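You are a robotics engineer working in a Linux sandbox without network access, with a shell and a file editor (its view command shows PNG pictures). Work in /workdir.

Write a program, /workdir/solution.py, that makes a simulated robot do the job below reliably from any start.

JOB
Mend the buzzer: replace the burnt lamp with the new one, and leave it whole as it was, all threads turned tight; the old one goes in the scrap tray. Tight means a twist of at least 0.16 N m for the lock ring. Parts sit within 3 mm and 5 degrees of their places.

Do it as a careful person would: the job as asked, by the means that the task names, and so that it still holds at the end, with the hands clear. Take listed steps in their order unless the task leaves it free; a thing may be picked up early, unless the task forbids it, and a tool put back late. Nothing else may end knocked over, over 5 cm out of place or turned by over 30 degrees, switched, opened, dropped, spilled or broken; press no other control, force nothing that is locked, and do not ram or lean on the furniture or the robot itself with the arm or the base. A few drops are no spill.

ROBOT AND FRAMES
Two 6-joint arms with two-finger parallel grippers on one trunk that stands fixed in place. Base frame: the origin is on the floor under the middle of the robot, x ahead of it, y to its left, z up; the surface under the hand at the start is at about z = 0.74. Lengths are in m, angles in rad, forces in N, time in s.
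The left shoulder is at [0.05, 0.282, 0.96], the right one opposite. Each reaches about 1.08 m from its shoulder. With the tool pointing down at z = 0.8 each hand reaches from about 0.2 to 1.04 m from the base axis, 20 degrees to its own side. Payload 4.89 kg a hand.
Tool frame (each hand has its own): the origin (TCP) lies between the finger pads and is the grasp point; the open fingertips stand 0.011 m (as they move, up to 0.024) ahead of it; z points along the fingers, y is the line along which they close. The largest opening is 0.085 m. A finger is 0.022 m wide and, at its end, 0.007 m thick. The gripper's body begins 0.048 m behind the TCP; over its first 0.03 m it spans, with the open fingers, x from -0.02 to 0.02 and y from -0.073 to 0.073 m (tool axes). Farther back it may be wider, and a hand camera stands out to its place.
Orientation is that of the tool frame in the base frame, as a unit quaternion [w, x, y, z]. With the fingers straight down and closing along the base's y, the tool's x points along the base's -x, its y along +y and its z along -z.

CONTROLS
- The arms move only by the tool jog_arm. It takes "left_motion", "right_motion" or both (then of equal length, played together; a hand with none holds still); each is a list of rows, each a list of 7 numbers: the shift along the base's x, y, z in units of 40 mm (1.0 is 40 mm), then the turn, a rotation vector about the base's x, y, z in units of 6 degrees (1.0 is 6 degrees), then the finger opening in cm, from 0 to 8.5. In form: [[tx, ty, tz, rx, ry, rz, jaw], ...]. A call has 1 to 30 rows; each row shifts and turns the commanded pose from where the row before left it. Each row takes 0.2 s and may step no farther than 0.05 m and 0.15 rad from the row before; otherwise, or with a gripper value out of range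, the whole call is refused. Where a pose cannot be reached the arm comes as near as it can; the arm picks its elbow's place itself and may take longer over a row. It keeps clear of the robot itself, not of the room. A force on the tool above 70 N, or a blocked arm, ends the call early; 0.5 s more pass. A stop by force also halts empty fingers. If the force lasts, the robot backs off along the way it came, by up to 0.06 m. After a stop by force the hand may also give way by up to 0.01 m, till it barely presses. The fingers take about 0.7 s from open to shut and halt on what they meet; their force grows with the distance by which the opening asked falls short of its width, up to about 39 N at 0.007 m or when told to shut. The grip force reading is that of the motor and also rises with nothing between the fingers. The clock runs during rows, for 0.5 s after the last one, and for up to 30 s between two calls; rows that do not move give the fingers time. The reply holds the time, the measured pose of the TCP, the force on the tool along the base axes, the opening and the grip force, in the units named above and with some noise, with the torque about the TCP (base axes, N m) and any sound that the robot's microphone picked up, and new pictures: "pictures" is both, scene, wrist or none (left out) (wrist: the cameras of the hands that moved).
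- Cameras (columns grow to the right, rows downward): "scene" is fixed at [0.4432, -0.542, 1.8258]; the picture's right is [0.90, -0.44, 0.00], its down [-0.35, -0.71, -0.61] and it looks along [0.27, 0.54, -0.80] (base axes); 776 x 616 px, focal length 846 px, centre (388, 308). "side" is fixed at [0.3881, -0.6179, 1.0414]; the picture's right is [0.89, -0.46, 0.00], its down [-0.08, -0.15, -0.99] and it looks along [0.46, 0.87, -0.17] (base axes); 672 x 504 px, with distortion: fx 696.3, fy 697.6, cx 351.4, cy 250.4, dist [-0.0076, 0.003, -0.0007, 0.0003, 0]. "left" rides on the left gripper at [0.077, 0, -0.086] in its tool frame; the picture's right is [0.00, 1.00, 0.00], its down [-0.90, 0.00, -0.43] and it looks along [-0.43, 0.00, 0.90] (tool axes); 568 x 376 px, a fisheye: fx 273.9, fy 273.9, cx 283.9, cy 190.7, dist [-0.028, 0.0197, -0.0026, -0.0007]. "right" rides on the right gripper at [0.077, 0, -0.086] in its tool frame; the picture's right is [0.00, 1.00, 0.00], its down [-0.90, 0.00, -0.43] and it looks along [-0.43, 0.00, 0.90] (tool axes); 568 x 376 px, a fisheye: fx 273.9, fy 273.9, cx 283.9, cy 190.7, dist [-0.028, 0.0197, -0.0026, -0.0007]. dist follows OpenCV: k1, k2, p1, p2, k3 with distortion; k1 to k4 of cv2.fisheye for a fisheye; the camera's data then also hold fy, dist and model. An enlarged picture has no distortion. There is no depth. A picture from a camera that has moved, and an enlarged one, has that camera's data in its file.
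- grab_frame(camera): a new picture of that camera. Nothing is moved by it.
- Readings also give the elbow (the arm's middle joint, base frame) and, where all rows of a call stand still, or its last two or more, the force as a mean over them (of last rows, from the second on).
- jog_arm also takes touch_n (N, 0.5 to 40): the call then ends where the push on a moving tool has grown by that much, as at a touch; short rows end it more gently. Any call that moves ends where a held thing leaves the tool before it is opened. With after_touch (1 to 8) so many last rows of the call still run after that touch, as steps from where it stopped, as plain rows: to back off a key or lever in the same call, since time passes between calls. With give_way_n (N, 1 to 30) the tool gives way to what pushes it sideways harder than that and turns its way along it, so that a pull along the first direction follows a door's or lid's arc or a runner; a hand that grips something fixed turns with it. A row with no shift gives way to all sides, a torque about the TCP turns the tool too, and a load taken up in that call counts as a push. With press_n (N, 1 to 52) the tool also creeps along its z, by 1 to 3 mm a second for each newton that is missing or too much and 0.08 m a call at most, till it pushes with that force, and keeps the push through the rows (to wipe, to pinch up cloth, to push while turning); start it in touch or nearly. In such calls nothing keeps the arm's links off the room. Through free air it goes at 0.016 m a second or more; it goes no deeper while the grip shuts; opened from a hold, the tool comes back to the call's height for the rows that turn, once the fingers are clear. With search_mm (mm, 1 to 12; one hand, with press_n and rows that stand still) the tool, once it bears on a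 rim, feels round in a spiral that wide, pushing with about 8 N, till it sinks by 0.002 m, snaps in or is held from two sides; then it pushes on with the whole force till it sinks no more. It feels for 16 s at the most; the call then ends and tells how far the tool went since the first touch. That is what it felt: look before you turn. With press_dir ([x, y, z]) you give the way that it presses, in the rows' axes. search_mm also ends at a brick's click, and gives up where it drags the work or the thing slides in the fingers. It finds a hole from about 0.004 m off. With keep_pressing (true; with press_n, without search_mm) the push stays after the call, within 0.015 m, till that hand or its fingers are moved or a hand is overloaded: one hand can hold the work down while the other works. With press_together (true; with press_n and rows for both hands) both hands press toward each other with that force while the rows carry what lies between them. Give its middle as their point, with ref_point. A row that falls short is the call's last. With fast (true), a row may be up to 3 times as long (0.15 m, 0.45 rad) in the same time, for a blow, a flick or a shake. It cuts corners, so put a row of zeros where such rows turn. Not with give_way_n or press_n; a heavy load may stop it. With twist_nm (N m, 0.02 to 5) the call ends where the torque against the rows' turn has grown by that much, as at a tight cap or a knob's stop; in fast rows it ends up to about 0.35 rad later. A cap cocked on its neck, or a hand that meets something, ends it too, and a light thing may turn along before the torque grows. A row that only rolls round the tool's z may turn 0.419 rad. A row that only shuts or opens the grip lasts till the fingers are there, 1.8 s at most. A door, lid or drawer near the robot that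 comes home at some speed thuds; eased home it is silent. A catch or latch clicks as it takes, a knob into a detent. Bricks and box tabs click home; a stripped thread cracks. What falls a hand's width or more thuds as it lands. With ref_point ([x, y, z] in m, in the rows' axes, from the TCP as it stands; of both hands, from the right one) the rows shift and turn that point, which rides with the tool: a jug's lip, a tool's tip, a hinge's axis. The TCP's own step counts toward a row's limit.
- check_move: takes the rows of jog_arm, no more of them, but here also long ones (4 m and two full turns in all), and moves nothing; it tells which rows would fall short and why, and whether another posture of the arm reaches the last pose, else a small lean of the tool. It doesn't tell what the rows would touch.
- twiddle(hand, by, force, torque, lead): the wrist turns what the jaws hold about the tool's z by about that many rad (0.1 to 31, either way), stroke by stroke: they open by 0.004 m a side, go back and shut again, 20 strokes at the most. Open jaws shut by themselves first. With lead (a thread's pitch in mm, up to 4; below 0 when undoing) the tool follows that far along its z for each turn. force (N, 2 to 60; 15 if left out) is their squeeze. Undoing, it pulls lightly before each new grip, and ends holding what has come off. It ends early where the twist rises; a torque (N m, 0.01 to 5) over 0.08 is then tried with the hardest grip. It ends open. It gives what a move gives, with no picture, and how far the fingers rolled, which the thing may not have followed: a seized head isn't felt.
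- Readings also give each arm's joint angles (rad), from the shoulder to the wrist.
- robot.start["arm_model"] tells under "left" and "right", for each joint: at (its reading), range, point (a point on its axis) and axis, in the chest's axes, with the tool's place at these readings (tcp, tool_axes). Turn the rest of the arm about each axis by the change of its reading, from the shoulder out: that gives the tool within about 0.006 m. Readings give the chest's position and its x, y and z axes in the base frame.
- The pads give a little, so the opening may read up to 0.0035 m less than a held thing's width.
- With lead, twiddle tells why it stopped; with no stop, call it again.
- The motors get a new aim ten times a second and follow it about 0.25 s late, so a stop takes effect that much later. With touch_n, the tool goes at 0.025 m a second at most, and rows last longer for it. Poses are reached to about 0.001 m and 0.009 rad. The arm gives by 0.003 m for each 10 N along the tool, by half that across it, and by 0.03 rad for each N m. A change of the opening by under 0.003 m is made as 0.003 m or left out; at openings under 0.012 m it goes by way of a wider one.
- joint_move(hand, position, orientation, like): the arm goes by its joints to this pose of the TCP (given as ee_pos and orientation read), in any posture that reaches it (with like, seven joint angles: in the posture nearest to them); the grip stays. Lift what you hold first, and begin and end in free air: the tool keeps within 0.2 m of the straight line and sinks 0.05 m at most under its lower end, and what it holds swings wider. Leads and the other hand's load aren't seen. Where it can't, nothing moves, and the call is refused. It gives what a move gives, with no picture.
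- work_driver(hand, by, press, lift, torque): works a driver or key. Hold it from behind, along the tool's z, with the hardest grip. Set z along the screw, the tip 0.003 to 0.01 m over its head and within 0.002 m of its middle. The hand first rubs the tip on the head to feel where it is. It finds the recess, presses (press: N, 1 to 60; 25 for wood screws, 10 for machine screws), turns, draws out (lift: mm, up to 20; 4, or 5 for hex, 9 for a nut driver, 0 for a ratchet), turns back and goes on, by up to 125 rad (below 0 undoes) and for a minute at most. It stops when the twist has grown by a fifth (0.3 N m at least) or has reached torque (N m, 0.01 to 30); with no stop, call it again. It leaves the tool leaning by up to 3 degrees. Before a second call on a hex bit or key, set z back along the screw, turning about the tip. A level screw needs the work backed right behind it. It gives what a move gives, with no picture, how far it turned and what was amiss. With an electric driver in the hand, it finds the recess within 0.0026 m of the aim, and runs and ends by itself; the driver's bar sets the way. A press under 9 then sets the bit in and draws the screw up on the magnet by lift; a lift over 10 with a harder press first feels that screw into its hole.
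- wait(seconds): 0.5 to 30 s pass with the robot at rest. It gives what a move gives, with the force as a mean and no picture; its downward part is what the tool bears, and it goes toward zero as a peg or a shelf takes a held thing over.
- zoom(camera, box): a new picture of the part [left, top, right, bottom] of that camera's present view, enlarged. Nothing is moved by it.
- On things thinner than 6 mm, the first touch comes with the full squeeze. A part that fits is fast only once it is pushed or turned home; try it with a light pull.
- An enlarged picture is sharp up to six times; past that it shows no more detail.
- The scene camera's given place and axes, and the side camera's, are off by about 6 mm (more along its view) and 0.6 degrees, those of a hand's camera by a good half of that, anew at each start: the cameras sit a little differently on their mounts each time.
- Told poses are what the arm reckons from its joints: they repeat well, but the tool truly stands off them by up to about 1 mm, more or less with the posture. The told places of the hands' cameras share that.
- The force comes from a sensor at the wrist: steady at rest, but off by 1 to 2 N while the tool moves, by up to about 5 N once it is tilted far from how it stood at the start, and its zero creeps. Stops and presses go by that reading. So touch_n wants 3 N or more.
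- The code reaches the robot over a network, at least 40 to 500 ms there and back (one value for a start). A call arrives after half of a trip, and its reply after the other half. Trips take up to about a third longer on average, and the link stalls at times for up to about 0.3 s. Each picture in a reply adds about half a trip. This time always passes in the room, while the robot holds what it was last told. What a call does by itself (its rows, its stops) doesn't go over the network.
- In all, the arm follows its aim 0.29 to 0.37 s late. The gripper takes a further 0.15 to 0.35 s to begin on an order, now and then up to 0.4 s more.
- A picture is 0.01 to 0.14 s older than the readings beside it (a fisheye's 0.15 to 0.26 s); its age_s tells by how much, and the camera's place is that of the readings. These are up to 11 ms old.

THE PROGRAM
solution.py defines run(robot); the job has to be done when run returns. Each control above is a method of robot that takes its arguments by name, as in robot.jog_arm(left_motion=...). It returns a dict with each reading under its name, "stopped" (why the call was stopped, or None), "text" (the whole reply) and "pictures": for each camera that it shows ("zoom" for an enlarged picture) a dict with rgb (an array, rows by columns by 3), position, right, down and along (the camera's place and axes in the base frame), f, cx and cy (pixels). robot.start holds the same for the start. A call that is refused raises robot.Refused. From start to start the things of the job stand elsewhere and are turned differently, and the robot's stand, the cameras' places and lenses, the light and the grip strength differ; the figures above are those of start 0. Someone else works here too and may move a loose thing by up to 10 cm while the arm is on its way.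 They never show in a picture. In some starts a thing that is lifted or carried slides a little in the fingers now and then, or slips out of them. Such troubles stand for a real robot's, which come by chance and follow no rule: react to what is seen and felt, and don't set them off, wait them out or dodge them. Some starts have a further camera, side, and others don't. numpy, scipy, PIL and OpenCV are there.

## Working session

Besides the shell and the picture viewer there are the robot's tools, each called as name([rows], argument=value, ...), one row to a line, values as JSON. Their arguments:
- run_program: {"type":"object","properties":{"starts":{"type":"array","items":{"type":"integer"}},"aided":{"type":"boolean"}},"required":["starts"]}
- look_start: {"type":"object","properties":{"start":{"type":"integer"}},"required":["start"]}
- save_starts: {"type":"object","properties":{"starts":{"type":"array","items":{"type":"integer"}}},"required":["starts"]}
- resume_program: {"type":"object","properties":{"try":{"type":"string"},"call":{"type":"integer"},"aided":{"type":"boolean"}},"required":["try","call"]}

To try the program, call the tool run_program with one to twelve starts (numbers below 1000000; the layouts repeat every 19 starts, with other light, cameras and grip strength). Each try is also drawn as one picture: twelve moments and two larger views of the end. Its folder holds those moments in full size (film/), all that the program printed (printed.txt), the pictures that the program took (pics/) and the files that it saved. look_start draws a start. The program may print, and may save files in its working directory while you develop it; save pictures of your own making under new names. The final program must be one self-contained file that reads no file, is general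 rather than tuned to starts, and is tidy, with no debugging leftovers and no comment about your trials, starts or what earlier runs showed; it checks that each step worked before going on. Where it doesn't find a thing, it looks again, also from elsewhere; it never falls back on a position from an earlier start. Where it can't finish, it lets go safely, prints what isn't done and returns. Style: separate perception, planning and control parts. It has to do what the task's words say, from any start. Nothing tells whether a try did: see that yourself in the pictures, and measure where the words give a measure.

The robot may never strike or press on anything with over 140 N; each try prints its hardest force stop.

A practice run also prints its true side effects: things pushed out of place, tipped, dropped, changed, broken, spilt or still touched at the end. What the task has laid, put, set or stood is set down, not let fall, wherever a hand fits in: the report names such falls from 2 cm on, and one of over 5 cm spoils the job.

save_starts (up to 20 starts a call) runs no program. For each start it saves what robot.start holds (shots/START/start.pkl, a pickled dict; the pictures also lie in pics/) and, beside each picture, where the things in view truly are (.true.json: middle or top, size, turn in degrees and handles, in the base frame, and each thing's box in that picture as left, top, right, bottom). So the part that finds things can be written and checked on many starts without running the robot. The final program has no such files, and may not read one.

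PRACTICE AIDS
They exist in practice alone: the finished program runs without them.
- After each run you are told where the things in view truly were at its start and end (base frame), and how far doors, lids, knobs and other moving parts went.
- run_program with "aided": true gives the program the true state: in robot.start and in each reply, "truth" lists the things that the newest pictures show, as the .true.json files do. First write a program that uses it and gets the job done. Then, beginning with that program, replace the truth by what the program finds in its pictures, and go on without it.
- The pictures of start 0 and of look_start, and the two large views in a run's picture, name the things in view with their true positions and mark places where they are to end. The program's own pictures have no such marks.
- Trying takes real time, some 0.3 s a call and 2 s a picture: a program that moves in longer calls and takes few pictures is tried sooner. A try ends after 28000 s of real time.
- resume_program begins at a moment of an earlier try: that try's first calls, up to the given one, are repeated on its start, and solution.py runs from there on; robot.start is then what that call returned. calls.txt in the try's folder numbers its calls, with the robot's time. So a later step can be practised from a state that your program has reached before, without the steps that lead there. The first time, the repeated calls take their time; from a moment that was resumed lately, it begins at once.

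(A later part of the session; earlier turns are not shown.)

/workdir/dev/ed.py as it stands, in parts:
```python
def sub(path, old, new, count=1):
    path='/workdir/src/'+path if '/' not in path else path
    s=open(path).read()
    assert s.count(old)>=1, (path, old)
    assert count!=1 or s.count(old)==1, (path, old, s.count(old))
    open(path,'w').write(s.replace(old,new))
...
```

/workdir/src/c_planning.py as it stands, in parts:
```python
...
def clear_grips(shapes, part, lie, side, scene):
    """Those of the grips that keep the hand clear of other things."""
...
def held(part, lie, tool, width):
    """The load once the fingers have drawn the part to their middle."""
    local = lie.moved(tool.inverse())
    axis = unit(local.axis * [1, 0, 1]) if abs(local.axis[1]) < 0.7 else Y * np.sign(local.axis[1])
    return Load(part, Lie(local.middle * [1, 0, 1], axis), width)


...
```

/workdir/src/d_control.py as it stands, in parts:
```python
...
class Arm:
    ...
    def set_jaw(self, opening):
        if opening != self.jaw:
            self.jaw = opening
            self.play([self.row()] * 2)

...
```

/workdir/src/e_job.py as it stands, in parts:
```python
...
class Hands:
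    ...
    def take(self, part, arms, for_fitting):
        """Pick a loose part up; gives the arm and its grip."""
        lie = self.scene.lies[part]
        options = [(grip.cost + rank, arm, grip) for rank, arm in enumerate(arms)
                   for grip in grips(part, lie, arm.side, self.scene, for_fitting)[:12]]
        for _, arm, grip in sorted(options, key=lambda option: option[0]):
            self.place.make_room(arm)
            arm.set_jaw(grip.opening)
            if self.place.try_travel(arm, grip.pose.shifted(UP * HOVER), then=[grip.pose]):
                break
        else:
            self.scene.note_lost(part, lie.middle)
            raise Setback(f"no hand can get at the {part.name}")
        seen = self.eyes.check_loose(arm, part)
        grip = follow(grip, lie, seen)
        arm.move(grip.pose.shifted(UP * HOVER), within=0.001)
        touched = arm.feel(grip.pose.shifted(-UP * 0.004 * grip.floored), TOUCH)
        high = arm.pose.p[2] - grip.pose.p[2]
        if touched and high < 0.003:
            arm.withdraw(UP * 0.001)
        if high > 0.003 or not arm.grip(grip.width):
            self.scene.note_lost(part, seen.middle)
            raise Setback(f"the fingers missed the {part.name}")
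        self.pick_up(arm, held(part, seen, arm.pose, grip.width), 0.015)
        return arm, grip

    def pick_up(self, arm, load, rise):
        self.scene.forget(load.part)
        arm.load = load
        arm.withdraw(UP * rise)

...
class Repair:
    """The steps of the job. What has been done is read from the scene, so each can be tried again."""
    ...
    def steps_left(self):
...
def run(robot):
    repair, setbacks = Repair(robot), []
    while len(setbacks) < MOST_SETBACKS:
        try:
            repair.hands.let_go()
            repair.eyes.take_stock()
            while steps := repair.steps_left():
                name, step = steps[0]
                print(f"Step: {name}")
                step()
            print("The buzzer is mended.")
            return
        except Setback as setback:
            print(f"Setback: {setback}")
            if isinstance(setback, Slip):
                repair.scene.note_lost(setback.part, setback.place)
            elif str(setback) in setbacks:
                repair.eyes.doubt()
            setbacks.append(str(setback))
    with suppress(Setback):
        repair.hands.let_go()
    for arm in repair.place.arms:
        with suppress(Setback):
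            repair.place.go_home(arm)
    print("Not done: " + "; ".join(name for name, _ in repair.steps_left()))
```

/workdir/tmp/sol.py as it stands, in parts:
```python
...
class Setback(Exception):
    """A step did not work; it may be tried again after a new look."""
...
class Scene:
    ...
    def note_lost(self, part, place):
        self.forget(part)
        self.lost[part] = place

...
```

```bash
cd /workdir && cat src/a_model.py src/c_planning.py
```

```text
"""Replace the buzzer's burnt lamp with the new one.

The file has five parts: models of the things and the hand, perception
(pictures to places), planning (places to hand poses), control (hand poses to
robot calls) and the job, which runs the steps and checks each of them.
Lengths are in m, angles in rad, forces in N, all in the robot's base frame.
"""
from contextlib import suppress
from functools import lru_cache
from itertools import combinations, islice, product
from typing import NamedTuple

import cv2
import numpy as np
from scipy import ndimage, optimize
from scipy.spatial.transform import Rotation

# =============================================================================
# Models
# =============================================================================

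X, Y, UP = np.eye(3)
DOWN = np.diag([-1.0, 1.0, -1.0])
DEG = np.pi / 180


class Setback(Exception):
    """A step did not work; it may be tried again after a new look."""


def unit(vector):
    return vector / np.maximum(np.linalg.norm(vector, axis=-1, keepdims=True), 1e-12)


def length(vector):
    return float(np.linalg.norm(vector))


def angle_between(a, b):
    return float(np.arccos(np.clip(unit(a) @ unit(b), -1, 1)))


def wrap(angle):
    return (angle + np.pi) % (2 * np.pi) - np.pi


def rotation(vector):
    return Rotation.from_rotvec(vector).as_matrix()


def rotation_vector(matrix):
    return Rotation.from_matrix(matrix).as_rotvec()


def level(heading):
    """The level unit vector with this heading."""
    return np.array([np.cos(heading), np.sin(heading), 0.0])


def heading_of(vector):
    return float(np.arctan2(vector[1], vector[0]))


def axes_around(axis):
    """A rotation whose z is the axis."""
    first = unit(np.cross(X if abs(axis[0]) < 0.7 else Y, axis))
    return np.column_stack([first, np.cross(axis, first), axis])


def tool_axes(yaw, pitch=0.0):
    """Fingers down, closing level; a positive pitch raises the camera's side."""
    return rotation(UP * yaw) @ rotation(Y * pitch) @ DOWN


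class Pose(NamedTuple):
    p: np.ndarray
    R: np.ndarray

    def world(self, points):
        return self.p + np.asarray(points) @ self.R.T

    def local(self, points):
        return (np.asarray(points) - self.p) @ self.R

    def then(self, other):
        return Pose(self.world(other.p), self.R @ other.R)

    def inverse(self):
        return Pose(-self.p @ self.R, self.R.T)

    def shifted(self, shift):
        return Pose(self.p + shift, self.R)


class Lie(NamedTuple):
    """Where a round part is: its middle, and its axis from foot to top."""
    middle: np.ndarray
    axis: np.ndarray

    @property
    def pose(self):
        return Pose(self.middle, axes_around(self.axis))

    @property
    def tilt(self):
        return angle_between(self.axis, UP)

    def moved(self, pose):
        return Lie(pose.world(self.middle), pose.R @ self.axis)


class Box(NamedTuple):
    pose: Pose
    half: np.ndarray

    @classmethod
    def spanning(cls, pose, low, high):
        low, high = np.array(low), np.array(high)
        return cls(Pose(pose.world((low + high) / 2), pose.R), np.abs(high - low) / 2)

    def padded(self, margin):
        return type(self)(self.pose, self.half + margin)

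    def _beyond(self, local):
        return np.abs(local) - self.half

    def _crossings(self, start, way):
        """Where lines enter and leave the room between each pair of faces."""
        near, far = (-self.half - start) / way, (self.half - start) / way
        return np.minimum(near, far), np.maximum(near, far)

    def distance(self, points):
        """Distance of the points from the body, negative inside it."""
        out = self._beyond(self.pose.local(points))
        return np.linalg.norm(np.maximum(out, 0), axis=-1) + np.minimum(out.max(axis=-1), 0)

    def entry(self, starts, ends):
        """The share of each way at which it first meets the body; infinite where it never does."""
        start = self.pose.local(starts)
        way = self.pose.local(ends) - start
        enter, leave = self._crossings(start, np.where(np.abs(way) < 1e-9, 1e-9, way))
        enter, leave = enter.max(axis=-1), leave.min(axis=-1)
        return np.where((enter < leave) & (leave > 0), enter, np.inf)

    def blocks(self, eye, points):
        """Whether the body stands between the eye and each of the points."""
        return self.entry(eye, points) < 0.995

    def skin(self, spacing):
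        """Points spread over the box's faces."""
        ticks = [np.linspace(-h, h, int(np.ceil(2 * h / spacing)) + 1) for h in self.half]
        grid = np.array(list(product(*ticks)))
        return self.pose.world(grid[np.isclose(np.abs(grid), self.half).any(axis=1)])


class Drum(Box):
    """The cylinder round a box's z that just fits into it."""

    def _beyond(self, local):
        return np.stack([np.hypot(local[..., 0], local[..., 1]), np.abs(local[..., 2])], axis=-1) - self.half[1:]

    def _crossings(self, start, way):
        enter, leave = Box._crossings(self, start, way)
        start, way = start[..., :2], way[..., :2]
        speed = np.sum(way ** 2, axis=-1)
        middle = -np.sum(way * start, axis=-1) / speed
        half = np.sqrt(np.maximum(middle ** 2 - (np.sum(start ** 2, axis=-1) - self.half[0] ** 2) / speed, 0))
        enter[..., 0], leave[..., 0] = middle - half, middle + half
        return enter, leave


ORIGIN = Pose(np.zeros(3), np.eye(3))


class Hold(NamedTuple):
    height: float       # from the part's middle
    width: float
    lean: float
    cost: float


class Part:
    """A body of revolution. Its measures are given in mm from its foot.

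    section: (height, radius, whether that rim shows as a line) round half its cross-section
    marks:   (height, radius, colour) of places with a telling colour
    rests:   the tilts at which it stays on a table, in degrees, the handiest first
    seat:    height of its foot over the base's top when it is fitted
    proud:   how much higher it sits before it is pressed or screwed home
    holds:   (height, width, most lean of the hand in degrees, cost) of places to grip it, the best first
    depth:   how far the fingertips go past that place
    gap:     room between it and each open finger
    """

    def __init__(self, name, section, marks, rests, seat, proud, holds, depth, gap):
        self.name = name
        self.height = max(h for h, _, _ in section) / 1000
        self.section = np.array(section, float)[:, :2] / 1000 - [self.height / 2, 0]
        self.sharp = [bool(sharp) for _, _, sharp in section]
        self.marks = [(h / 1000 - self.height / 2, r / 1000, colour) for h, r, colour in marks]
        self.radius = self.section[:, 1].max()
        self.rests = np.array(rests) * DEG
        self.holds = [Hold(h / 1000 - self.height / 2, w / 1000, lean * DEG, cost) for h, w, lean, cost in holds]
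        self.width = self.holds[0].width
        self.seat, self.proud, self.depth, self.gap = np.array([seat, proud, depth, gap]) / 1000

    def skin(self, lie):
        turns = np.linspace(0, 2 * np.pi, 24, endpoint=False)
        return lie.pose.world([(r * np.cos(t), r * np.sin(t), h) for h, r in self.section for t in turns])

    def box(self, lie):
        return Drum(lie.pose, np.array([self.radius, self.radius, self.height / 2]))

    def steps(self, lie):
        """Drums that follow its outline more closely than its box does."""
        rims = [rim for rim in self.section if np.all(self.section >= rim, axis=1).sum() == 1]
        return [Drum.spanning(lie.pose, (-r, -r, -self.height / 2), (r, r, h)) for h, r in rims]

    def resting(self, spot, axis):
        """The part with this axis, its lowest point level with the spot."""
        lie = Lie(np.array(spot, float), axis)
        return Lie(lie.middle + UP * (spot[2] - self.skin(lie)[:, 2].min()), axis)


def lamp(name, head):
    section = [(0, 0, 0), (0, 2.5, 0), (1.3, 3.75, 0), (10, 3.75, 1), (10, 7.5, 1), (21.5, 7.5, 1),
               (31, 7.5, 0), (35, 5.4, 0), (36.3, 1.5, 0), (36.3, 0, 0)]
    marks = [(2.5, 3.75, "brass"), (5, 3.75, "brass"), (24, 7.5, head), (29, 7.5, head)]
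    holds = [(24, 15, 45, 0), (18, 15, 45, 0.3), (13, 15, 45, 0.6), (28, 15, 45, 1), (8, 15, 15, 1.2), (33, 15, 15, 1.5)]
    return Part(name, section, marks, rests=[90], seat=8, proud=1, holds=holds, depth=6.5, gap=7.5)


NEW_LAMP, OLD_LAMP = lamp("new lamp", "white"), lamp("burnt lamp", "black")
DOME = Part("red dome",
            [(0, 18.5, 1), (0, 24.5, 1), (3, 24.5, 1), (3, 21.5, 1), (30, 21.5, 0), (38, 17, 0), (42, 9, 0),
             (42, 0, 0), (39, 0, 0), (30, 18.5, 0)],
            [(8, 21.5, "red"), (18, 21.5, "red"), (28, 21.5, "red"), (40, 13, "red"), (0, 21.5, "red")],
            rests=[0, 96, 180], seat=12, proud=0, holds=[(24, 43, 45, 0), (1.5, 49, 45, 2)], depth=13, gap=11)
RING = Part("lock ring",
            [(0, 25, 1), (0, 29.6, 1), (15.3, 29.6, 0), (17, 28.3, 0), (17, 22.4, 1), (12, 22.4, 1), (12, 25, 0)],
            [], rests=[0, 90, 180], seat=3, proud=6, holds=[(8.5, 60, 45, 0)], depth=5, gap=10)
PARTS = (RING, DOME, OLD_LAMP, NEW_LAMP)

TABLE_HEIGHT = 0.74     # roughly; it is measured before anything is touched
BASE_SIZE = np.array([0.12, 0.15, 0.038])
NECK_RADIUS, SPIGOT_RADIUS, NECK_HEIGHT = 0.025, 0.018, 0.018
TRAY_SIZE, TRAY_WALL = np.array([0.10, 0.13, 0.028]), 0.004
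HOLDER_SIZE = np.array([0.05, 0.11, 0.016])
LEAFLET_WIDTH, LEAFLET_LENGTH, LEAFLET_LEAN = 0.42, 0.29, 19 * DEG
THREAD_PITCH = 0.002
FULL_OPENING = 0.085


def fingertip(opening):
    """How far the fingertips stand ahead of the TCP; they swing forward as they close."""
    swing = np.sqrt(0.05715 ** 2 - (0.0376 - (FULL_OPENING - opening) / 2) ** 2)
    return min(0.024, swing - 0.032)


def finger_boxes(pose, opening):
    tip, pad = fingertip(opening), opening / 2
    shapes = [(0.011, pad, pad + 0.007, tip - 0.038, tip),
              (0.008, pad + 0.007, pad + 0.0135, tip - 0.038, tip - 0.004),
              (0.020, pad, pad + 0.027, tip - 0.056, tip - 0.036)]
    return [Box.spanning(pose, (-x, side * inner, back), (x, side * outer, front))
            for x, inner, outer, back, front in shapes for side in (1, -1)]


def body_boxes(pose):
    """The gripper's linkage, housing and plug, and the wrist."""
    return [Box.spanning(pose, low, high) for low, high in (
        ((-0.020, -0.073, -0.090), (0.020, 0.073, -0.048)),
        ((-0.040, -0.040, -0.190), (0.040, 0.040, -0.070)),
        ((-0.066, -0.022, -0.125), (-0.035, 0.022, -0.080)),
        ((-0.055, -0.055, -0.310), (0.055, 0.055, -0.190)))]


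def camera_box(pose):
    lens = pose.then(Pose(np.array([0.077, 0, -0.086]), rotation(Y * -25.5 * DEG)))
    return Box.spanning(lens, (-0.023, -0.023, -0.035), (0.023, 0.023, 0.003))


@lru_cache(maxsize=None)
def hand_skin(opening):
    return np.vstack([box.skin(0.005) for box in finger_boxes(ORIGIN, opening)]
                     + [box.skin(0.02) for box in body_boxes(ORIGIN) + [camera_box(ORIGIN)]])


class Scene:
    """What is known of the table at the moment."""

    def __init__(self):
        self.table = TABLE_HEIGHT
        self.base = None        # middle of the base's top, x along its short side
        self.tray = None        # middle of the tray's underside, x along its short side
        self.holder = None      # a box round the lamp holder
        self.leaflet = None     # a box round the leaflet
        self.bare = None        # points of the table top, and how far each is from anything
        self.fitted = {RING, DOME, OLD_LAMP}    # the parts that sit on the base's neck
        self.lies = {}          # where each loose part was last seen or left
        self.lost = {}          # where each missing part was last known to be

    def forget(self, part):
        self.fitted.discard(part)
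        self.lies.pop(part, None)
        self.lost.pop(part, None)

    def note(self, part, lie):
        self.forget(part)
        self.lies[part] = lie

    def note_fitted(self, part):
        self.forget(part)
        self.fitted.add(part)

    def note_lost(self, part, place):
        self.forget(part)
        self.lost[part] = place

    def seated(self, part, proud=False):
        return Lie(self.base.p + UP * (part.seat + proud * part.proud + part.height / 2), UP)

    def on_seat(self, part, lie):
        off = lie.middle - self.seated(part).middle
        return length(off[:2]) < 0.003 and -0.003 < off[2] < part.proud + 0.003 and lie.tilt < 5 * DEG

    def summit(self):
        """The height of the buzzer's highest point."""
        return self.base.p[2] + max([NECK_HEIGHT] + [part.seat + part.height for part in self.fitted])

    def base_boxes(self):
        x, y, z = BASE_SIZE
        drums = [(NECK_RADIUS, DOME.seat), (SPIGOT_RADIUS, NECK_HEIGHT)]
        return ([Box.spanning(self.base, (-x / 2, -y / 2, -z), (x / 2, y / 2, 0))]
                + [Drum.spanning(self.base, (-r, -r, 0), (r, r, top)) for r, top in drums])

    def tray_boxes(self):
        x, y, z = TRAY_SIZE * [0.5, 0.5, 1]
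        walls = [((-x, -y, 0), (x, y, TRAY_WALL))]
        for side in (1, -1):
            walls += [((side * (x - TRAY_WALL), -y, 0), (side * x, y, z)),
                      ((-x, side * (y - TRAY_WALL), 0), (x, side * y, z))]
        return [Box.spanning(self.tray, low, high) for low, high in walls]

    def fixtures(self):
        """Boxes round everything on the table but the parts."""
        return ([box for box in (self.holder, self.leaflet) if box]
                + (self.base_boxes() if self.base else []) + (self.tray_boxes() if self.tray else []))

    def placed(self):
        """{part: lie} of the loose and the fitted parts."""
        return {**self.lies, **{part: self.seated(part) for part in PARTS if self.base and part in self.fitted}}

    def obstacles(self, but=None):
        return self.fixtures() + [part.box(lie) for part, lie in self.placed().items() if part is not but]

    def shapes(self, but=None):
        """Like the obstacles, but with the parts drawn tightly."""
        return self.fixtures() + [drum for part, lie in self.placed().items() if part is not but
                                  for drum in part.steps(lie)]

    def in_tray(self, point):
        local = self.tray.local(point)
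        return bool(np.all(np.abs(local[:2]) < TRAY_SIZE[:2] / 2 - TRAY_WALL) and local[2] < TRAY_SIZE[2])

    def fallen_on_base(self):
        """The loose parts that lie on the base or lean over it, the highest first."""
        fallen = [part for part, lie in self.lies.items()
                  if np.all(np.abs(self.base.local(part.skin(lie))[:, :2]) < BASE_SIZE[:2] / 2 - 0.003, axis=1).any()]
        return sorted(fallen, key=lambda part: -self.lies[part].middle[2])

    def floor_under(self, points, with_parts=False):
        """The height at which something let down over each point would come to rest."""
        feet = np.asarray(points) * [1, 1, 0] + UP * self.table
        drops = [box.entry(feet + UP, feet) for box in (self.shapes() if with_parts else self.fixtures())]
        return self.table + 1 - np.min(drops, axis=0, initial=1)


# =============================================================================
# Planning
# =============================================================================

TRAVEL_MARGIN = 0.012
TRAVEL_HEIGHT, CARRY_HEIGHT = 0.105, 0.032     # over the table, of an empty hand and of a load
HOVER = 0.05            # from this height over a grip the part gets a last look
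REACH = 0.93            # from a shoulder to the wrist; the robot is asked about each pose as well
WRIST = 0.242           # from the TCP back to the wrist
LEAN = 45 * DEG         # the farthest that a hand leans near the table


class Load(NamedTuple):
    """A part in a hand, with its lie in the tool frame and its width between the fingers."""
    part: Part
    lie: Lie
    width: float

    @property
    def released(self):
        """The opening that lets go of it."""
        return min(self.width + 2 * self.part.gap, FULL_OPENING)


class Grip(NamedTuple):
    pose: Pose
    opening: float
    width: float
    floored: bool       # the fingertips go right down to what the part lies on
    stage: int          # how many more grips it takes until the part can be fitted
    cost: float


def shoulder(side):
    return np.array([0.06, 0.42 * side, 0.96])


def home(side, table):
    return Pose(np.array([0.55, 0.36 * side, table + 0.28]), DOWN)


def easy_yaw(side):
    """The yaw at which the last joint is about in the middle of its range."""
    return -0.25 * side


def lean_and_yaw(R, near):
    """Split an orientation into a lean from the upright and a yaw near the given one."""
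    lean = unit(np.cross(-UP, R[:, 2])) * angle_between(-UP, R[:, 2])
    yaw = heading_of((rotation(-lean) @ R @ DOWN)[:, 0])
    return lean, near + wrap(yaw - near)


def trace(poses, side, stride, swing, first_yaw=None):
    """Small steps through the poses that keep the last joint off its stops."""
    steps = []
    lean, yaw = lean_and_yaw(poses[0].R, easy_yaw(side) if first_yaw is None else first_yaw)
    for start, goal in zip(poses, poses[1:]):
        goal_lean, goal_yaw = lean_and_yaw(goal.R, easy_yaw(side))
        turn = length(goal_lean - lean) + abs(goal_yaw - yaw)
        count = max(1, int(np.ceil(max(length(goal.p - start.p) / stride, turn / swing))))
        for share in np.arange(1, count + 1) / count:
            axes = rotation(lean + share * (goal_lean - lean)) @ tool_axes(yaw + share * (goal_yaw - yaw))
            steps.append(Pose(start.p + share * (goal.p - start.p), axes))
        lean, yaw = goal_lean, goal_yaw
    return steps


def strain(pose, side):
    """How awkward a pose is for an arm; infinite where it is out of the question."""
    stretch = length(pose.world([0, 0, -WRIST]) - shoulder(side))
    twist = abs(lean_and_yaw(pose.R, easy_yaw(side))[1] - easy_yaw(side))
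    if stretch > REACH or twist > 2.7:
        return np.inf
    return 0.1 * twist ** 2 + 0.5 * stretch + 20 * max(0, stretch - REACH + 0.06)


def hand_points(pose, opening, load=None):
    points = hand_skin(round(opening, 3))
    return pose.world(points if load is None else np.vstack([points, load.part.skin(load.lie)]))


def clearance(points, boxes):
    low, high = points.min(axis=0), points.max(axis=0)
    near = [box for box in boxes if box.distance((low + high) / 2) < length(high - low) / 2 + 0.03]
    return min([float(box.distance(points).min()) for box in near] + [0.03])


def route(start, goal, side, opening, load, boxes, table):
    """Poses that lead from start to goal clear of the boxes, or None. A load is carried low."""
    floor = table + (CARRY_HEIGHT if load else TRAVEL_HEIGHT) - TRAVEL_MARGIN
    for height in np.arange(min(start.p[2], goal.p[2]), table + 0.45, 0.005):
        over = [pose.shifted(UP * max(0, height - pose.p[2])) for pose in (start, goal)]
        clouds = (hand_points(pose, opening, load) for pose in over[::-1] + trace(over, side, 0.015, 0.15))
        if all(min(clearance(points, boxes), points[:, 2].min() - floor) > TRAVEL_MARGIN for points in clouds):
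            return over + [goal]
    return None


def viewpoint(mount, target, yaw, pitch, distance):
    """The hand's pose from which its camera sees the target clear of the fingers."""
    axes = tool_axes(yaw, pitch)
    sight = mount.R @ [0, -np.sin(8 * DEG), np.cos(8 * DEG)]
    return Pose(target - axes @ (mount.p + sight * distance), axes)


def viewpoints(mount, side, target, boxes, table, distance=0.22):
    """Poses from which an arm could look at the target, best first."""
    options = []
    for yaw, pitch in product(np.arange(-120, 121, 30) * DEG, (0, -20 * DEG)):
        pose = viewpoint(mount, target, yaw, pitch, distance)
        cost = strain(pose, side) + abs(pitch)
        points = hand_points(pose, FULL_OPENING)
        if np.isfinite(cost) and min(clearance(points, boxes), points[:, 2].min() - table) > 0.02:
            eye = pose.world(mount.p)
            hidden = any(box.blocks(eye, target) and box.distance(target) > 0 for box in boxes)
            options.append((cost + 3 * hidden, pose))
    return [pose for _, pose in sorted(options, key=lambda option: option[0])]


def grips_to_go(part, lie, axes):
    """How many regrips must follow this grip until the part can be fitted."""
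    axis = axes.T @ lie.axis
    slant = angle_between(axis, -UP)
    if part is NEW_LAMP:
        if abs(slant - LEAN) < 8 * DEG and axis[0] < 0:
            return 0
        return 1 if abs(slant - 90 * DEG) < LEAN + 5 * DEG else 2
    return int(np.searchsorted(np.array([10, 54, 140]) * DEG, slant))


def square_shapes(part, lie):
    """(axes, point on the part, width, cost) of the grips that close squarely across its axis."""
    upright = abs(lie.axis[2]) > np.cos(8 * DEG)
    ahead = heading_of(lie.axis)
    for yaw in np.arange(-150, 181, 30) * DEG if upright else (ahead, ahead + np.pi):
        along = [] if upright else [np.arctan2(lie.axis @ level(yaw), lie.axis[2])]
        for pitch, hold in product([*np.linspace(-LEAN, LEAN, 7), *along], part.holds):
            if abs(pitch) < hold.lean + DEG:
                yield tool_axes(yaw, pitch), lie.middle + lie.axis * hold.height, hold.width, abs(pitch) + hold.cost


def makeshift_shapes(part, lie):
    """The same for grips that close in any level direction."""
    skin = part.skin(lie) - lie.middle
    for skew in np.arange(0, 360, 10) * DEG:
        yaw = heading_of(lie.axis) + skew
        closing = level(yaw + np.pi / 2)
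        low, high = np.min(skin @ closing), np.max(skin @ closing)
        for pitch, aside in product(np.array([0, 30, -30]) * DEG, (0, 0.004, -0.004, 0.008, -0.008)):
            point = lie.middle + closing * (low + high) / 2 + level(yaw) * aside
            yield tool_axes(yaw, pitch), point, high - low, 9 + abs(np.sin(2 * skew)) + abs(pitch) + 100 * abs(aside)


def clear_grips(shapes, part, lie, side, scene):
    """Those of the grips that keep the hand clear of other things."""
    boxes = scene.obstacles(but=part)
    floor = min(scene.floor_under(lie.middle), part.skin(lie)[:, 2].min() + 0.002)
    for axes, point, width, cost in shapes(part, lie):
        pose = Pose(point - axes[:, 2] * (fingertip(width) - part.depth), axes)
        lift = floor + 0.0012 - hand_points(pose, width)[:, 2].min()
        pose = pose.shifted(UP * max(lift, 0))
        cost += strain(pose, side)
        if lift > 0.008 or np.isinf(cost) or clearance(part.skin(lie), finger_boxes(pose, width)) < -0.0015:
            continue
        stage = grips_to_go(part, lie, axes)
        if stage == 0 and part is NEW_LAMP and (point - lie.middle) @ lie.axis < part.holds[0].height - 1e-4:
            stage = 1
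        for gap in (part.gap, 0.003):
            opening = min(width + 2 * gap, FULL_OPENING)
            points = np.vstack([hand_points(pose.shifted(UP * up), opening) for up in (0, 0.015, 0.03, HOVER)])
            room = clearance(points[points[:, 2] > floor + 0.004], boxes)
            if room > 0.0005:
                tight = 300 * max(0, 0.006 - room) + 60 * (part.gap - gap)
                yield Grip(pose, opening, width, lift > -0.001, stage, cost + tight)


def grips(part, lie, side, scene, for_fitting):
    """The grips that an arm could use on a part, best first; makeshift ones where its sides are blocked."""
    found = (list(clear_grips(square_shapes, part, lie, side, scene))
             or list(clear_grips(makeshift_shapes, part, lie, side, scene)))
    found = [grip._replace(cost=grip.cost + 3 * grip.stage * for_fitting) for grip in found]
    return sorted(found, key=lambda grip: grip.cost)


def pitches_for(load, tilt):
    """Pitches of the hand that give the held part's axis this tilt."""
    x, _, z = DOWN @ load.lie.axis
    if np.hypot(x, z) < 0.5:
        return [0.0]
    return sorted({round(wrap(sign * tilt - np.arctan2(x, z)), 4) for sign in (1, -1)}, key=abs)


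def resting_pitches(load):
    """Pitches at which the held part is best let go on a level place."""
    for tilt in load.part.rests:
        pitches = [pitch for pitch in pitches_for(load, tilt) if abs(pitch) < LEAN + 9 * DEG]
        if pitches:
            return pitches
    return [np.clip(pitches_for(load, load.part.rests[0])[0], -LEAN, LEAN)]


def placings(load, spot, pitches, side, boxes):
    """Poses that rest the held part on the spot with the hand clear, as (cost, pose), best first."""
    found = []
    for (rank, pitch), yaw in product(enumerate(pitches), np.arange(-150, 181, 30) * DEG):
        axes = tool_axes(yaw, pitch)
        pose = Pose(spot - axes @ load.lie.middle, axes)
        pose = pose.shifted(UP * (spot[2] - hand_points(pose, load.width, load)[:, 2].min()))
        cost = strain(pose, side) + 0.5 * rank
        if np.isfinite(cost):
            points = hand_points(pose, load.released, load)
            room = clearance(points[points[:, 2] > spot[2] + 0.012], boxes)
            if room > 0.005:
                found.append((cost + 200 * max(0, 0.01 - room), pose))
    return sorted(found, key=lambda option: option[0])


def free_spots(scene, near):
    """Bare places on the table in both arms' reach, the nearest first."""
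    points, room = scene.bare
    room = np.min([room] + [box.distance(points) for box in scene.obstacles()], axis=0)
    stretch = np.max([np.linalg.norm((points - shoulder(side))[:, :2], axis=1) for side in (1, -1)], axis=0)
    cost = np.linalg.norm(points - near, axis=1) + 4 * np.maximum(0, 0.09 - room) + 3 * np.maximum(0, stretch - 0.84)
    spots = []
    for index in np.argsort(cost):
        if room[index] > 0.055 and all(length(points[index] - spot) > 0.04 for spot in spots):
            spots.append(np.array([*points[index, :2], scene.table]))
            if len(spots) == 12:
                break
    return spots


def table_placings(load, side, scene, near, stage=None):
    """Poses that lay the held part on the table; with a stage, so that a better grip can follow."""
    for spot in free_spots(scene, near):
        options = placings(load, spot, resting_pitches(load), side, scene.obstacles())
        if stage is not None:
            ahead = [(cost, pose, grips(load.part, load.lie.moved(pose), side, scene, True)) for cost, pose in options]
            options = sorted([(cost + next_grips[0].cost, pose) for cost, pose, next_grips in ahead
                              if next_grips and next_grips[0].stage < stage], key=lambda option: option[0])
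        yield from (pose for _, pose in options[:2])


def tray_placings(load, side, scene):
    """Poses that lay the held part in the tray, as flat as the tray's walls allow."""
    pitches = resting_pitches(load)[0] * np.array([1, 0.75, 0.5, 0.25, 0])
    spots = scene.tray.world([(x, y, TRAY_WALL) for x, y in ((0, 0), (0, 0.02), (0, -0.02), (-0.015, 0))])
    options = [(cost + 20 * length(spot - spots[0]), pose)
               for spot in spots for cost, pose in placings(load, spot, pitches, side, scene.obstacles())]
    return [pose for _, pose in sorted(options, key=lambda option: option[0])]


def fitting_pose(load, lie, side):
    """The pose that brings the held part to an upright lie, leaning toward the arm's own side."""
    pitch = pitches_for(load, 0)[0]
    yaw = side * np.sign(pitch) * 90 * DEG if abs(pitch) > 20 * DEG else 0.0
    axes = tool_axes(yaw, pitch)
    return Pose(lie.middle - axes @ load.lie.middle, axes)


def brace_pose(base, side, at_neck):
    """Shut fingertips on the base's top, on the arm's own side: by the neck, or in the nearer corner."""
    sides = [(sign * base.R[:, k], k) for k in (0, 1) for sign in (1, -1)]
    outward, k = max(sides, key=lambda option: side * option[0][1])
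    corner = outward * (BASE_SIZE[k] / 2 - 0.011) + np.cross(UP, outward) * side * (BASE_SIZE[1 - k] / 2 - 0.017)
    axes = tool_axes(heading_of(-outward), -LEAN)
    return Pose(base.p + (outward * 0.041 if at_neck else corner) - axes @ [0.011, 0, fingertip(0.0)], axes)


def pulling_pose(lamp, facing):
    """The grip on the seated lamp for the hand opposite a brace that points along `facing`."""
    axes = tool_axes(heading_of(-facing), -30 * DEG)
    return Pose(lamp.middle + UP * 0.0057 - axes[:, 2] * 0.014, axes)


def upright_pose(base, height, opening, yaw=0.0):
    """The hand straight over the neck, its fingertips at this height over the base's top."""
    return Pose(base.p + UP * (height + fingertip(opening)), tool_axes(yaw))


def held(part, lie, tool, width):
    """The load once the fingers have drawn the part to their middle."""
    local = lie.moved(tool.inverse())
    axis = unit(local.axis * [1, 0, 1]) if abs(local.axis[1]) < 0.7 else Y * np.sign(local.axis[1])
    return Load(part, Lie(local.middle * [1, 0, 1], axis), width)


def follow(grip, planned, seen):
    """The grip carried along from where a part was believed to lie to where it is."""
    turn = heading_of(seen.axis) - heading_of(planned.axis) if abs(planned.axis[2]) < 0.9 else 0.0
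    axes = rotation(UP * turn)
    place = np.array([*seen.middle[:2], planned.middle[2]]) + axes @ (grip.pose.p - planned.middle)
    return grip._replace(pose=Pose(place, axes @ grip.pose.R))


def settled(load, tool, scene):
    """How the part will lie once it is let go."""
    lie = load.lie.moved(tool)
    tilt = min(load.part.rests, key=lambda rest: abs(rest - lie.tilt))
    axis = UP * np.cos(tilt) + level(heading_of(lie.axis)) * np.sin(tilt)
    return load.part.resting([*lie.middle[:2], scene.floor_under(lie.middle)], axis)
```

```bash
cd /workdir && cat src/d_control.py
```

```text
# =============================================================================
# Control
# =============================================================================

class Slip(Setback):
    """A part has left the fingers."""

    def __init__(self, part, place):
        super().__init__(f"the {part.name} slipped out of the fingers")
        self.part, self.place = part, place


class Link:
    """The line to the robot, with its latest readings."""

    def __init__(self, robot):
        self.robot = robot
        self.readings = robot.start
        self.heard = ""     # the sounds since this was last cleared

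    def call(self, control, **arguments):
        try:
            reply = getattr(self.robot, control)(**arguments)
        except self.robot.Refused as refusal:
            raise Setback(f"{control} was refused: {refusal}") from None
        if "left_ee_pos" in reply:
            self.readings = reply
        self.heard += "".join(line for line in reply["text"].splitlines() if line.startswith("heard"))
        return reply


class Arm:
    """One arm with its gripper and its camera."""

    ROWS_PER_CALL = 30
    CREEP = 0.002       # shift per row where a touch is expected
    PAD_GIVE = 0.0035
    SIDE_GIVE = 0.00015     # per newton

    def __init__(self, link, name):
        self.link, self.name = link, name
        self.side = 1 if name == "left" else -1
        self.jaw = FULL_OPENING     # the opening last asked for
        self.load = None
        self.lens = Lens(link.robot.start["pictures"][name], self.pose)

    # ---- readings ----

    def reading(self, name):
        return np.array(self.link.readings[f"{self.name}_{name}"], float)

    @property
    def pose(self):
        w, x, y, z = self.reading("orientation")
        return Pose(self.reading("ee_pos"), Rotation.from_quat([x, y, z, w]).as_matrix())

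    @property
    def opening(self):
        return float(self.reading("gripper_width"))

    @property
    def is_gripping(self):
        return self.opening > 0.003 and float(self.reading("grasp_force")) > 8

    @property
    def yaw(self):
        """The hand's yaw, counted on past half a turn as the last joint does."""
        joints = self.reading("joint angles")
        return lean_and_yaw(self.pose.R, self.side * (joints[-1] - joints[0]))[1]

    @property
    def push(self):
        """The upward force on the hand."""
        return float(self.reading("force")[2])

    @property
    def slack_place(self):
        """Where the hand would stand if nothing pushed it sideways."""
        return self.pose.p - self.reading("force") * [1, 1, 0] * self.SIDE_GIVE

    @property
    def twist(self):
        """The torque on the hand about the upright."""
        return float(self.reading("torque")[2])

    def boxes(self, camera=True):
        return finger_boxes(self.pose, self.opening) + body_boxes(self.pose) + [camera_box(self.pose)] * camera

    def picture(self, screens):
        """The camera's whole view; screens are the bodies that may stand in it."""
        return self.lens.view(self.link.call("grab_frame", camera=self.name)["pictures"][self.name], screens)

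    def close_up(self, target, radius, screens):
        box = self.lens.window(self.pose, target, radius)
        return self.lens.view(self.link.call("zoom", camera=self.name, box=box)["pictures"]["zoom"], screens)

    # ---- rows ----

    def row(self, shift=(0, 0, 0), turn=(0, 0, 0)):
        return [*map(float, np.divide(shift, 0.04)), *map(float, np.divide(turn, 6 * DEG)), self.jaw * 100]

    def rows_through(self, poses, stride=0.03, swing=0.13, start=None):
        start = start or self.pose
        path = [start] + trace([start] + poses, self.side, stride, swing, self.yaw)
        return [self.row(b.p - a.p, rotation_vector(b.R @ a.R.T)) for a, b in zip(path, path[1:])]

    def play(self, rows, **options):
        """Run the rows; tells why they were stopped, or None."""
        for batch in np.array_split(rows, int(np.ceil(len(rows) / self.ROWS_PER_CALL))):
            stopped = self.link.call("jog_arm", **{f"{self.name}_motion": batch.tolist()}, **options)["stopped"]
            if stopped and self.load:
                self.link.call("wait", seconds=1.0)
            self.check_load()
            if stopped:
                return stopped
        return None

    def check_load(self):
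        if self.load and abs(self.opening - self.load.width) > 0.009:
            part, self.load = self.load.part, None
            raise Slip(part, self.pose.p)

    def can_reach(self, poses):
        rows = self.rows_through(poses, stride=0.3, swing=0.6)[:self.ROWS_PER_CALL]
        reply = self.link.call("check_move", **{f"{self.name}_motion": rows})
        return f"{self.name} hand would fall short" not in reply

    # ---- moves ----

    def move(self, *poses, within=0.003):
        """Go through the poses and come to rest at the last."""
        stopped = self.play(self.rows_through(list(poses)) + [self.row()] * 2)
        if stopped:
            raise Setback(f"the {self.name} hand was stopped: {stopped}")
        for _ in range(2):
            if length(self.pose.p - poses[-1].p) < within:
                return
            self.play(self.rows_through([poses[-1]], stride=0.01) + [self.row()] * 2)
        if length(self.pose.p - poses[-1].p) > 0.006:
            raise Setback(f"the {self.name} hand fell short of its aim")

    def feel(self, goal, force):
        """Creep toward the goal; tells whether something was touched."""
        rows = self.rows_through([goal], stride=self.CREEP, swing=0.02)
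        return bool(self.play(rows + [self.row()], touch_n=force))

    def withdraw(self, shift):
        """Move off in a straight line; letting up on something may end the first try early."""
        goal = self.pose.shifted(shift)
        for _ in range(3):
            if not self.play(self.rows_through([goal], stride=0.01) + [self.row()] * 2):
                return
        raise Setback(f"the {self.name} hand could not move off")

    def press_down(self, force, aside=(0, 0, 0), **options):
        """Push down on what the hand touches, shifting aside as the push grows."""
        rows = [self.row(np.divide(aside, 4))] * 4 + [self.row()] * 4
        self.play(rows, press_n=force, press_dir=[0, 0, -1], **options)

    def screw(self, angle, swing, **options):
        """Turn the hand about the upright and follow the thread; tells why it stopped, or None."""
        count = int(np.ceil(abs(angle) / swing))
        step = self.row(UP * THREAD_PITCH * angle / (2 * np.pi * count), UP * angle / count)
        return self.play([step] * count + [self.row()], **options)

    # ---- fingers ----

    def set_jaw(self, opening):
        if opening != self.jaw:
            self.jaw = opening
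            self.play([self.row()] * 2)

    def grip(self, width, opening=0.0):
        """Close the fingers toward the opening; tells whether they met something this wide."""
        self.set_jaw(opening)
        return abs(self.opening - width) < self.PAD_GIVE and self.opening > opening + 0.0005

    def release(self, opening):
        self.load = None
        self.set_jaw(min(opening, FULL_OPENING))
```

```bash
cd /workdir && cp -r src bak/src_038 && cat dev/ed.py && python3 - <<'E'
import sys; sys.path.insert(0,'dev')
from ed import sub
sub('src/c_planning.py', """    stage: int          # how many more grips it takes until the part can be fitted
    cost: float
""", """    stage: int          # how many more grips it takes until the part can be fitted
    cost: float
    slack: float = 0.0  # how much narrower the part may get by turning between the fingers
""")
sub('src/c_planning.py', """    found = (list(clear_grips(square_shapes, part, lie, side, scene))
             or list(clear_grips(makeshift_shapes, part, lie, side, scene)))
""", """    found = list(clear_grips(square_shapes, part, lie, side, scene))
    if not found:
        found = [grip._replace(slack=grip.width - min(part.height, part.width))
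                 for grip in clear_grips(makeshift_shapes, part, lie, side, scene)]
""")
sub('src/d_control.py', '''    def grip(self, width, opening=0.0):
        """Close the fingers toward the opening; tells whether they met something this wide."""
        self.set_jaw(opening)
        return abs(self.opening - width) < self.PAD_GIVE and self.opening > opening + 0.0005
''', '''    def grip(self, width, opening=0.0, slack=0.0):
        """Close the fingers toward the opening; tells whether they met something this wide, less any slack."""
        self.set_jaw(opening)
        return max(width - slack - self.PAD_GIVE, opening + 0.0005) < self.opening < width + self.PAD_GIVE
''')
sub('src/e_job.py', """        if high > 0.003 or not arm.grip(grip.width):
            self.scene.note_lost(part, seen.middle)
            raise Setback(f"the fingers missed the {part.name}")
        self.pick_up(arm, held(part, seen, arm.pose, grip.width), 0.015)
""", """        if high > 0.003 or not arm.grip(grip.width, slack=grip.slack):
            self.scene.note_lost(part, seen.middle)
            raise Setback(f"the fingers missed the {part.name}")
        self.pick_up(arm, held(part, seen, arm.pose, min(grip.width, arm.opening + arm.PAD_GIVE)), 0.015)
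""")
sub('src/e_job.py', """    repair, setbacks = Repair(robot), []
    while""", """    repair, setbacks = Repair(robot), []
    steps = repair.steps_left()
    while""")
sub('src/e_job.py', """join(name for name, _ in repair.steps_left()))""", """join(name for name, _ in steps))""")
E
cat dev/awk.py; cat dev/mkawk.py; cat tmp/awkplan.py | head -5 | cut -c1-1500
```

```text
def sub(path, old, new, count=1):
    path='/workdir/src/'+path if '/' not in path else path
    s=open(path).read()
    assert s.count(old)>=1, (path, old)
    assert count!=1 or s.count(old)==1, (path, old, s.count(old))
    open(path,'w').write(s.replace(old,new))
def between(path, start, end, new):
    path='/workdir/src/'+path if '/' not in path else path
    s=open(path).read()
    assert s.count(start)==1,(start,s.count(start))
    a=s.index(start);b=s.index(end,a+len(start)) if end else len(s)
    open(path,'w').write(s[:a]+new+s[b:])


# ---- practice only: set parts down in awkward places, then let the job find and use them ----
def _take(r,part,want=lambda g:True,arms=None):
    global grips
    g0=grips;grips=lambda *a:[g for g in g0(*a) if want(g)]
    try: return r.hands.take(part,arms or r.place.nearest_first(r.scene.lies[part].middle),False)[0]
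    finally: grips=g0
def _set(r,arm,poses):
    for pose in poses:
        if r.place.try_travel(arm,pose.shifted(UP*0.07),then=[pose]):break
    else: raise Setback('AWK no place')
    arm.feel(pose.shifted(-UP*0.003),4);part=arm.load.part;lie=settled(arm.load,arm.pose,r.scene)
    arm.release(arm.load.released);r.scene.note(part,lie);arm.withdraw(UP*0.07)
def _quarter(r,part,target):
    lie=r.scene.lies[part];ok=lambda load:[p for p in pitches_for(load,target*DEG) if abs(p)<53*DEG]
    arm=_take(r,part,lambda g:ok(held(part,lie,g.pose,g.width)) and g.width>0.03 and abs(g.pose.R[:,1]@lie.axis)<.5)
    _set(r,arm,(pose for spot in free_spots(r.scene,arm.pose.p) for _,pose in placings(arm.load,spot,ok(arm.load),arm.side,r.scene.obstacles())[:2]))
def _spot(r,part,where):
    s=r.scene;R=part.radius
    if where=='corner':return s.base.world([-0.038,-0.052,0])
    if where=='farcorner':return s.base.world([0.038,0.052,0])
    if where=='byneck':return s.base.world([-0.026-R,0,0])
    if where=='wall':return s.base.world([-0.0615-R,0.01,-0.038])
    if where=='backwall':return s.base.world([0.0615+R,0.01,-0.038])
    if where=='tray':return s.tray.world([0,-0.03,0.004])
    if where=='rim':return s.tray.world([0,-0.07,0.028])
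    if where=='holder':return s.holder.pose.world([0,0,0.008])
    if where=='holderedge':return s.holder.pose.world([-0.035,0,0.008])
    if where=='leaflet':return np.array([*s.leaflet.pose.world([-s.leaflet.half[0]-R,0,-s.leaflet.half[2]])[:2],s.table])
    if where=='right':return np.array([0.62,-0.36,s.table])
    if where=='spigot':return s.base.world([0.002,0.0,0.018])
    if where=='neckedge':return s.base.world([-0.012-R,0.0,0.018])
    if where=='baseedge':return s.base.world([-0.064,0.03,0])
    if where=='askew2':return np.array([*s.base.world([-0.018,0.01,0])[:2],s.summit()-(0.0 if part is DOME else 0.002)])
    if where=='askew':return np.array([*s.base.world([0.003,0.008,0])[:2],s.summit()-(0.022 if part is DOME else 0.004)])
    if where=='neck':return np.array([*s.base.p[:2],s.base.p[2]+0.015])
def _put(r,part,where,arm=None):
    spot=_spot(r,part,where)
    arm=arm or _take(r,part,lambda g:g.pose.R[2,2]<-0.99 and g.width==part.width,r.place.nearest_first(spot))
    load=arm.load;opts=[]
    for yaw in np.arange(-150,181,30)*DEG:
        ax=tool_axes(yaw,0 if part.width>.02 else resting_pitches(load)[0]);pose=Pose(spot-ax@load.lie.middle,ax)
        pose=pose.shifted(UP*(spot[2]-hand_points(pose,load.width,load)[:,2].min()))
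        P=hand_points(pose,load.released,load);room=clearance(P[P[:,2]>spot[2]+0.006],r.scene.obstacles())
        opts+=[(strain(pose,arm.side)+300*max(0,0.003-room),pose)]*(room>0)
    _set(r,arm,[p for _,p in sorted(opts,key=lambda o:o[0])])
def _mischief(r,part,plan):
    print('AWK',part.name,plan)
    for what in plan:
        if str(what).startswith('skew'):
            _SKEW[part]=int(what[4:]);continue
        if isinstance(what,int):
            _quarter(r,part,what)
        else:_put(r,part,what)
        r.scene.note_lost(part,r.scene.lies[part].middle)
        T=TRUTH.get(part.name,{});print('AWK ->',T.get('centre'),T.get('tilt'))
        r.eyes.take_stock()
_PLAN={}
def _hook(name,part):
    f=getattr(Repair,name)
    def g(self):
        if not _PLAN:
            st=self.place.link.robot.start;key=np.r_[st['left_ee_pos'],st['right_ee_pos']]
            _PLAN.update(min(AWK,key=lambda a:length(key-a[0]))[1],on=1)
        plan=_PLAN.pop(part.name.split()[-1] if part is not OLD_LAMP else 'old',None)
        return _mischief(self,part,plan) if plan else f(self)
    setattr(Repair,name,g)
_hook('insert_lamp',NEW_LAMP);_hook('put_on_dome',DOME);_hook('put_on_ring',RING);_hook('press_lamp_home',OLD_LAMP)
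MOST_SETBACKS=7
_g0=grips;_SKEW={}
def grips(part,lie,side,scene,for_fitting):
    if part in _SKEW and for_fitting:
        sk=_SKEW[part]
        def shapes(p,l):return [s for s in makeshift_shapes(p,l) if abs(abs(s[0][:,1]@l.axis)-np.sin(sk*DEG))<0.04]
        return sorted(clear_grips(shapes,part,lie,side,scene),key=lambda g:g.cost)
    return _g0(part,lie,side,scene,for_fitting)
_f0=follow
def follow(*a):
    _SKEW.clear();return _f0(*a)
import pickle,sys
# mkawk.py "{1000:dict(...),...}"
P=eval(sys.argv[1]);out=[]
for n,p in P.items():
    s=pickle.load(open(f'/workdir/shots/{n}/start.pkl','rb'));out.append(([*s['left_ee_pos'],*s['right_ee_pos']],p))
open('/workdir/tmp/awkplan.py','w').write(f'AWK={out!r}\n');print(list(P))
AWK=[([0.6521, 0.4122, 1.0942, 0.6259, -0.2803, 1.0821], {'dome': ['baseedge']}), ([0.6423, 0.3247, 1.0936, 0.6792, -0.2346, 1.0499], {'lamp': ['skew20']}), ([0.5276, 0.1899, 1.0136, 0.6451, -0.2646, 0.996], {'lamp': ['skew30'], 'dome': [96, 'skew30']}), ([0.5384, 0.1568, 1.0401, 0.5001, -0.2528, 1.0608], {'lamp': ['skew40'], 'ring': [90, 'skew20']}), ([0.6143, 0.1816, 1.0182, 0.6322, -0.3704, 1.0594], {'lamp': ['skew50'], 'dome': [96, 'skew50']}), ([0.5477, 0.2869, 1.0909, 0.5388, -0.154, 1.0051], {'lamp': ['skew60']}), ([0.7117, 0.3371, 0.9931, 0.6002, -0.2912, 1.0068], {'lamp': ['skew70'], 'dome': [96, 'skew70']}), ([0.7153, 0.3684, 1.0051, 0.6222, -0.1581, 1.0641], {'lamp': ['skew80'], 'ring': [90, 'skew60']}), ([0.6827, 0.2403, 1.0236, 0.6217, -0.3346, 1.0116], {'lamp': ['baseedge']}), ([0.6581, 0.3105, 1.0445, 0.6149, -0.1732, 1.0702], {'lamp': ['neckedge']}), ([0.6105, 0.2735, 1.0201, 0.5016, -0.2499, 1.0605], {'lamp': ['holderedge'], 'dome': ['baseedge']}), ([0.6599, 0.2119, 1.0587, 0.6699, -0.3129, 1.0854], {'lamp': ['rim'], 'ring': ['baseedge']})]
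```

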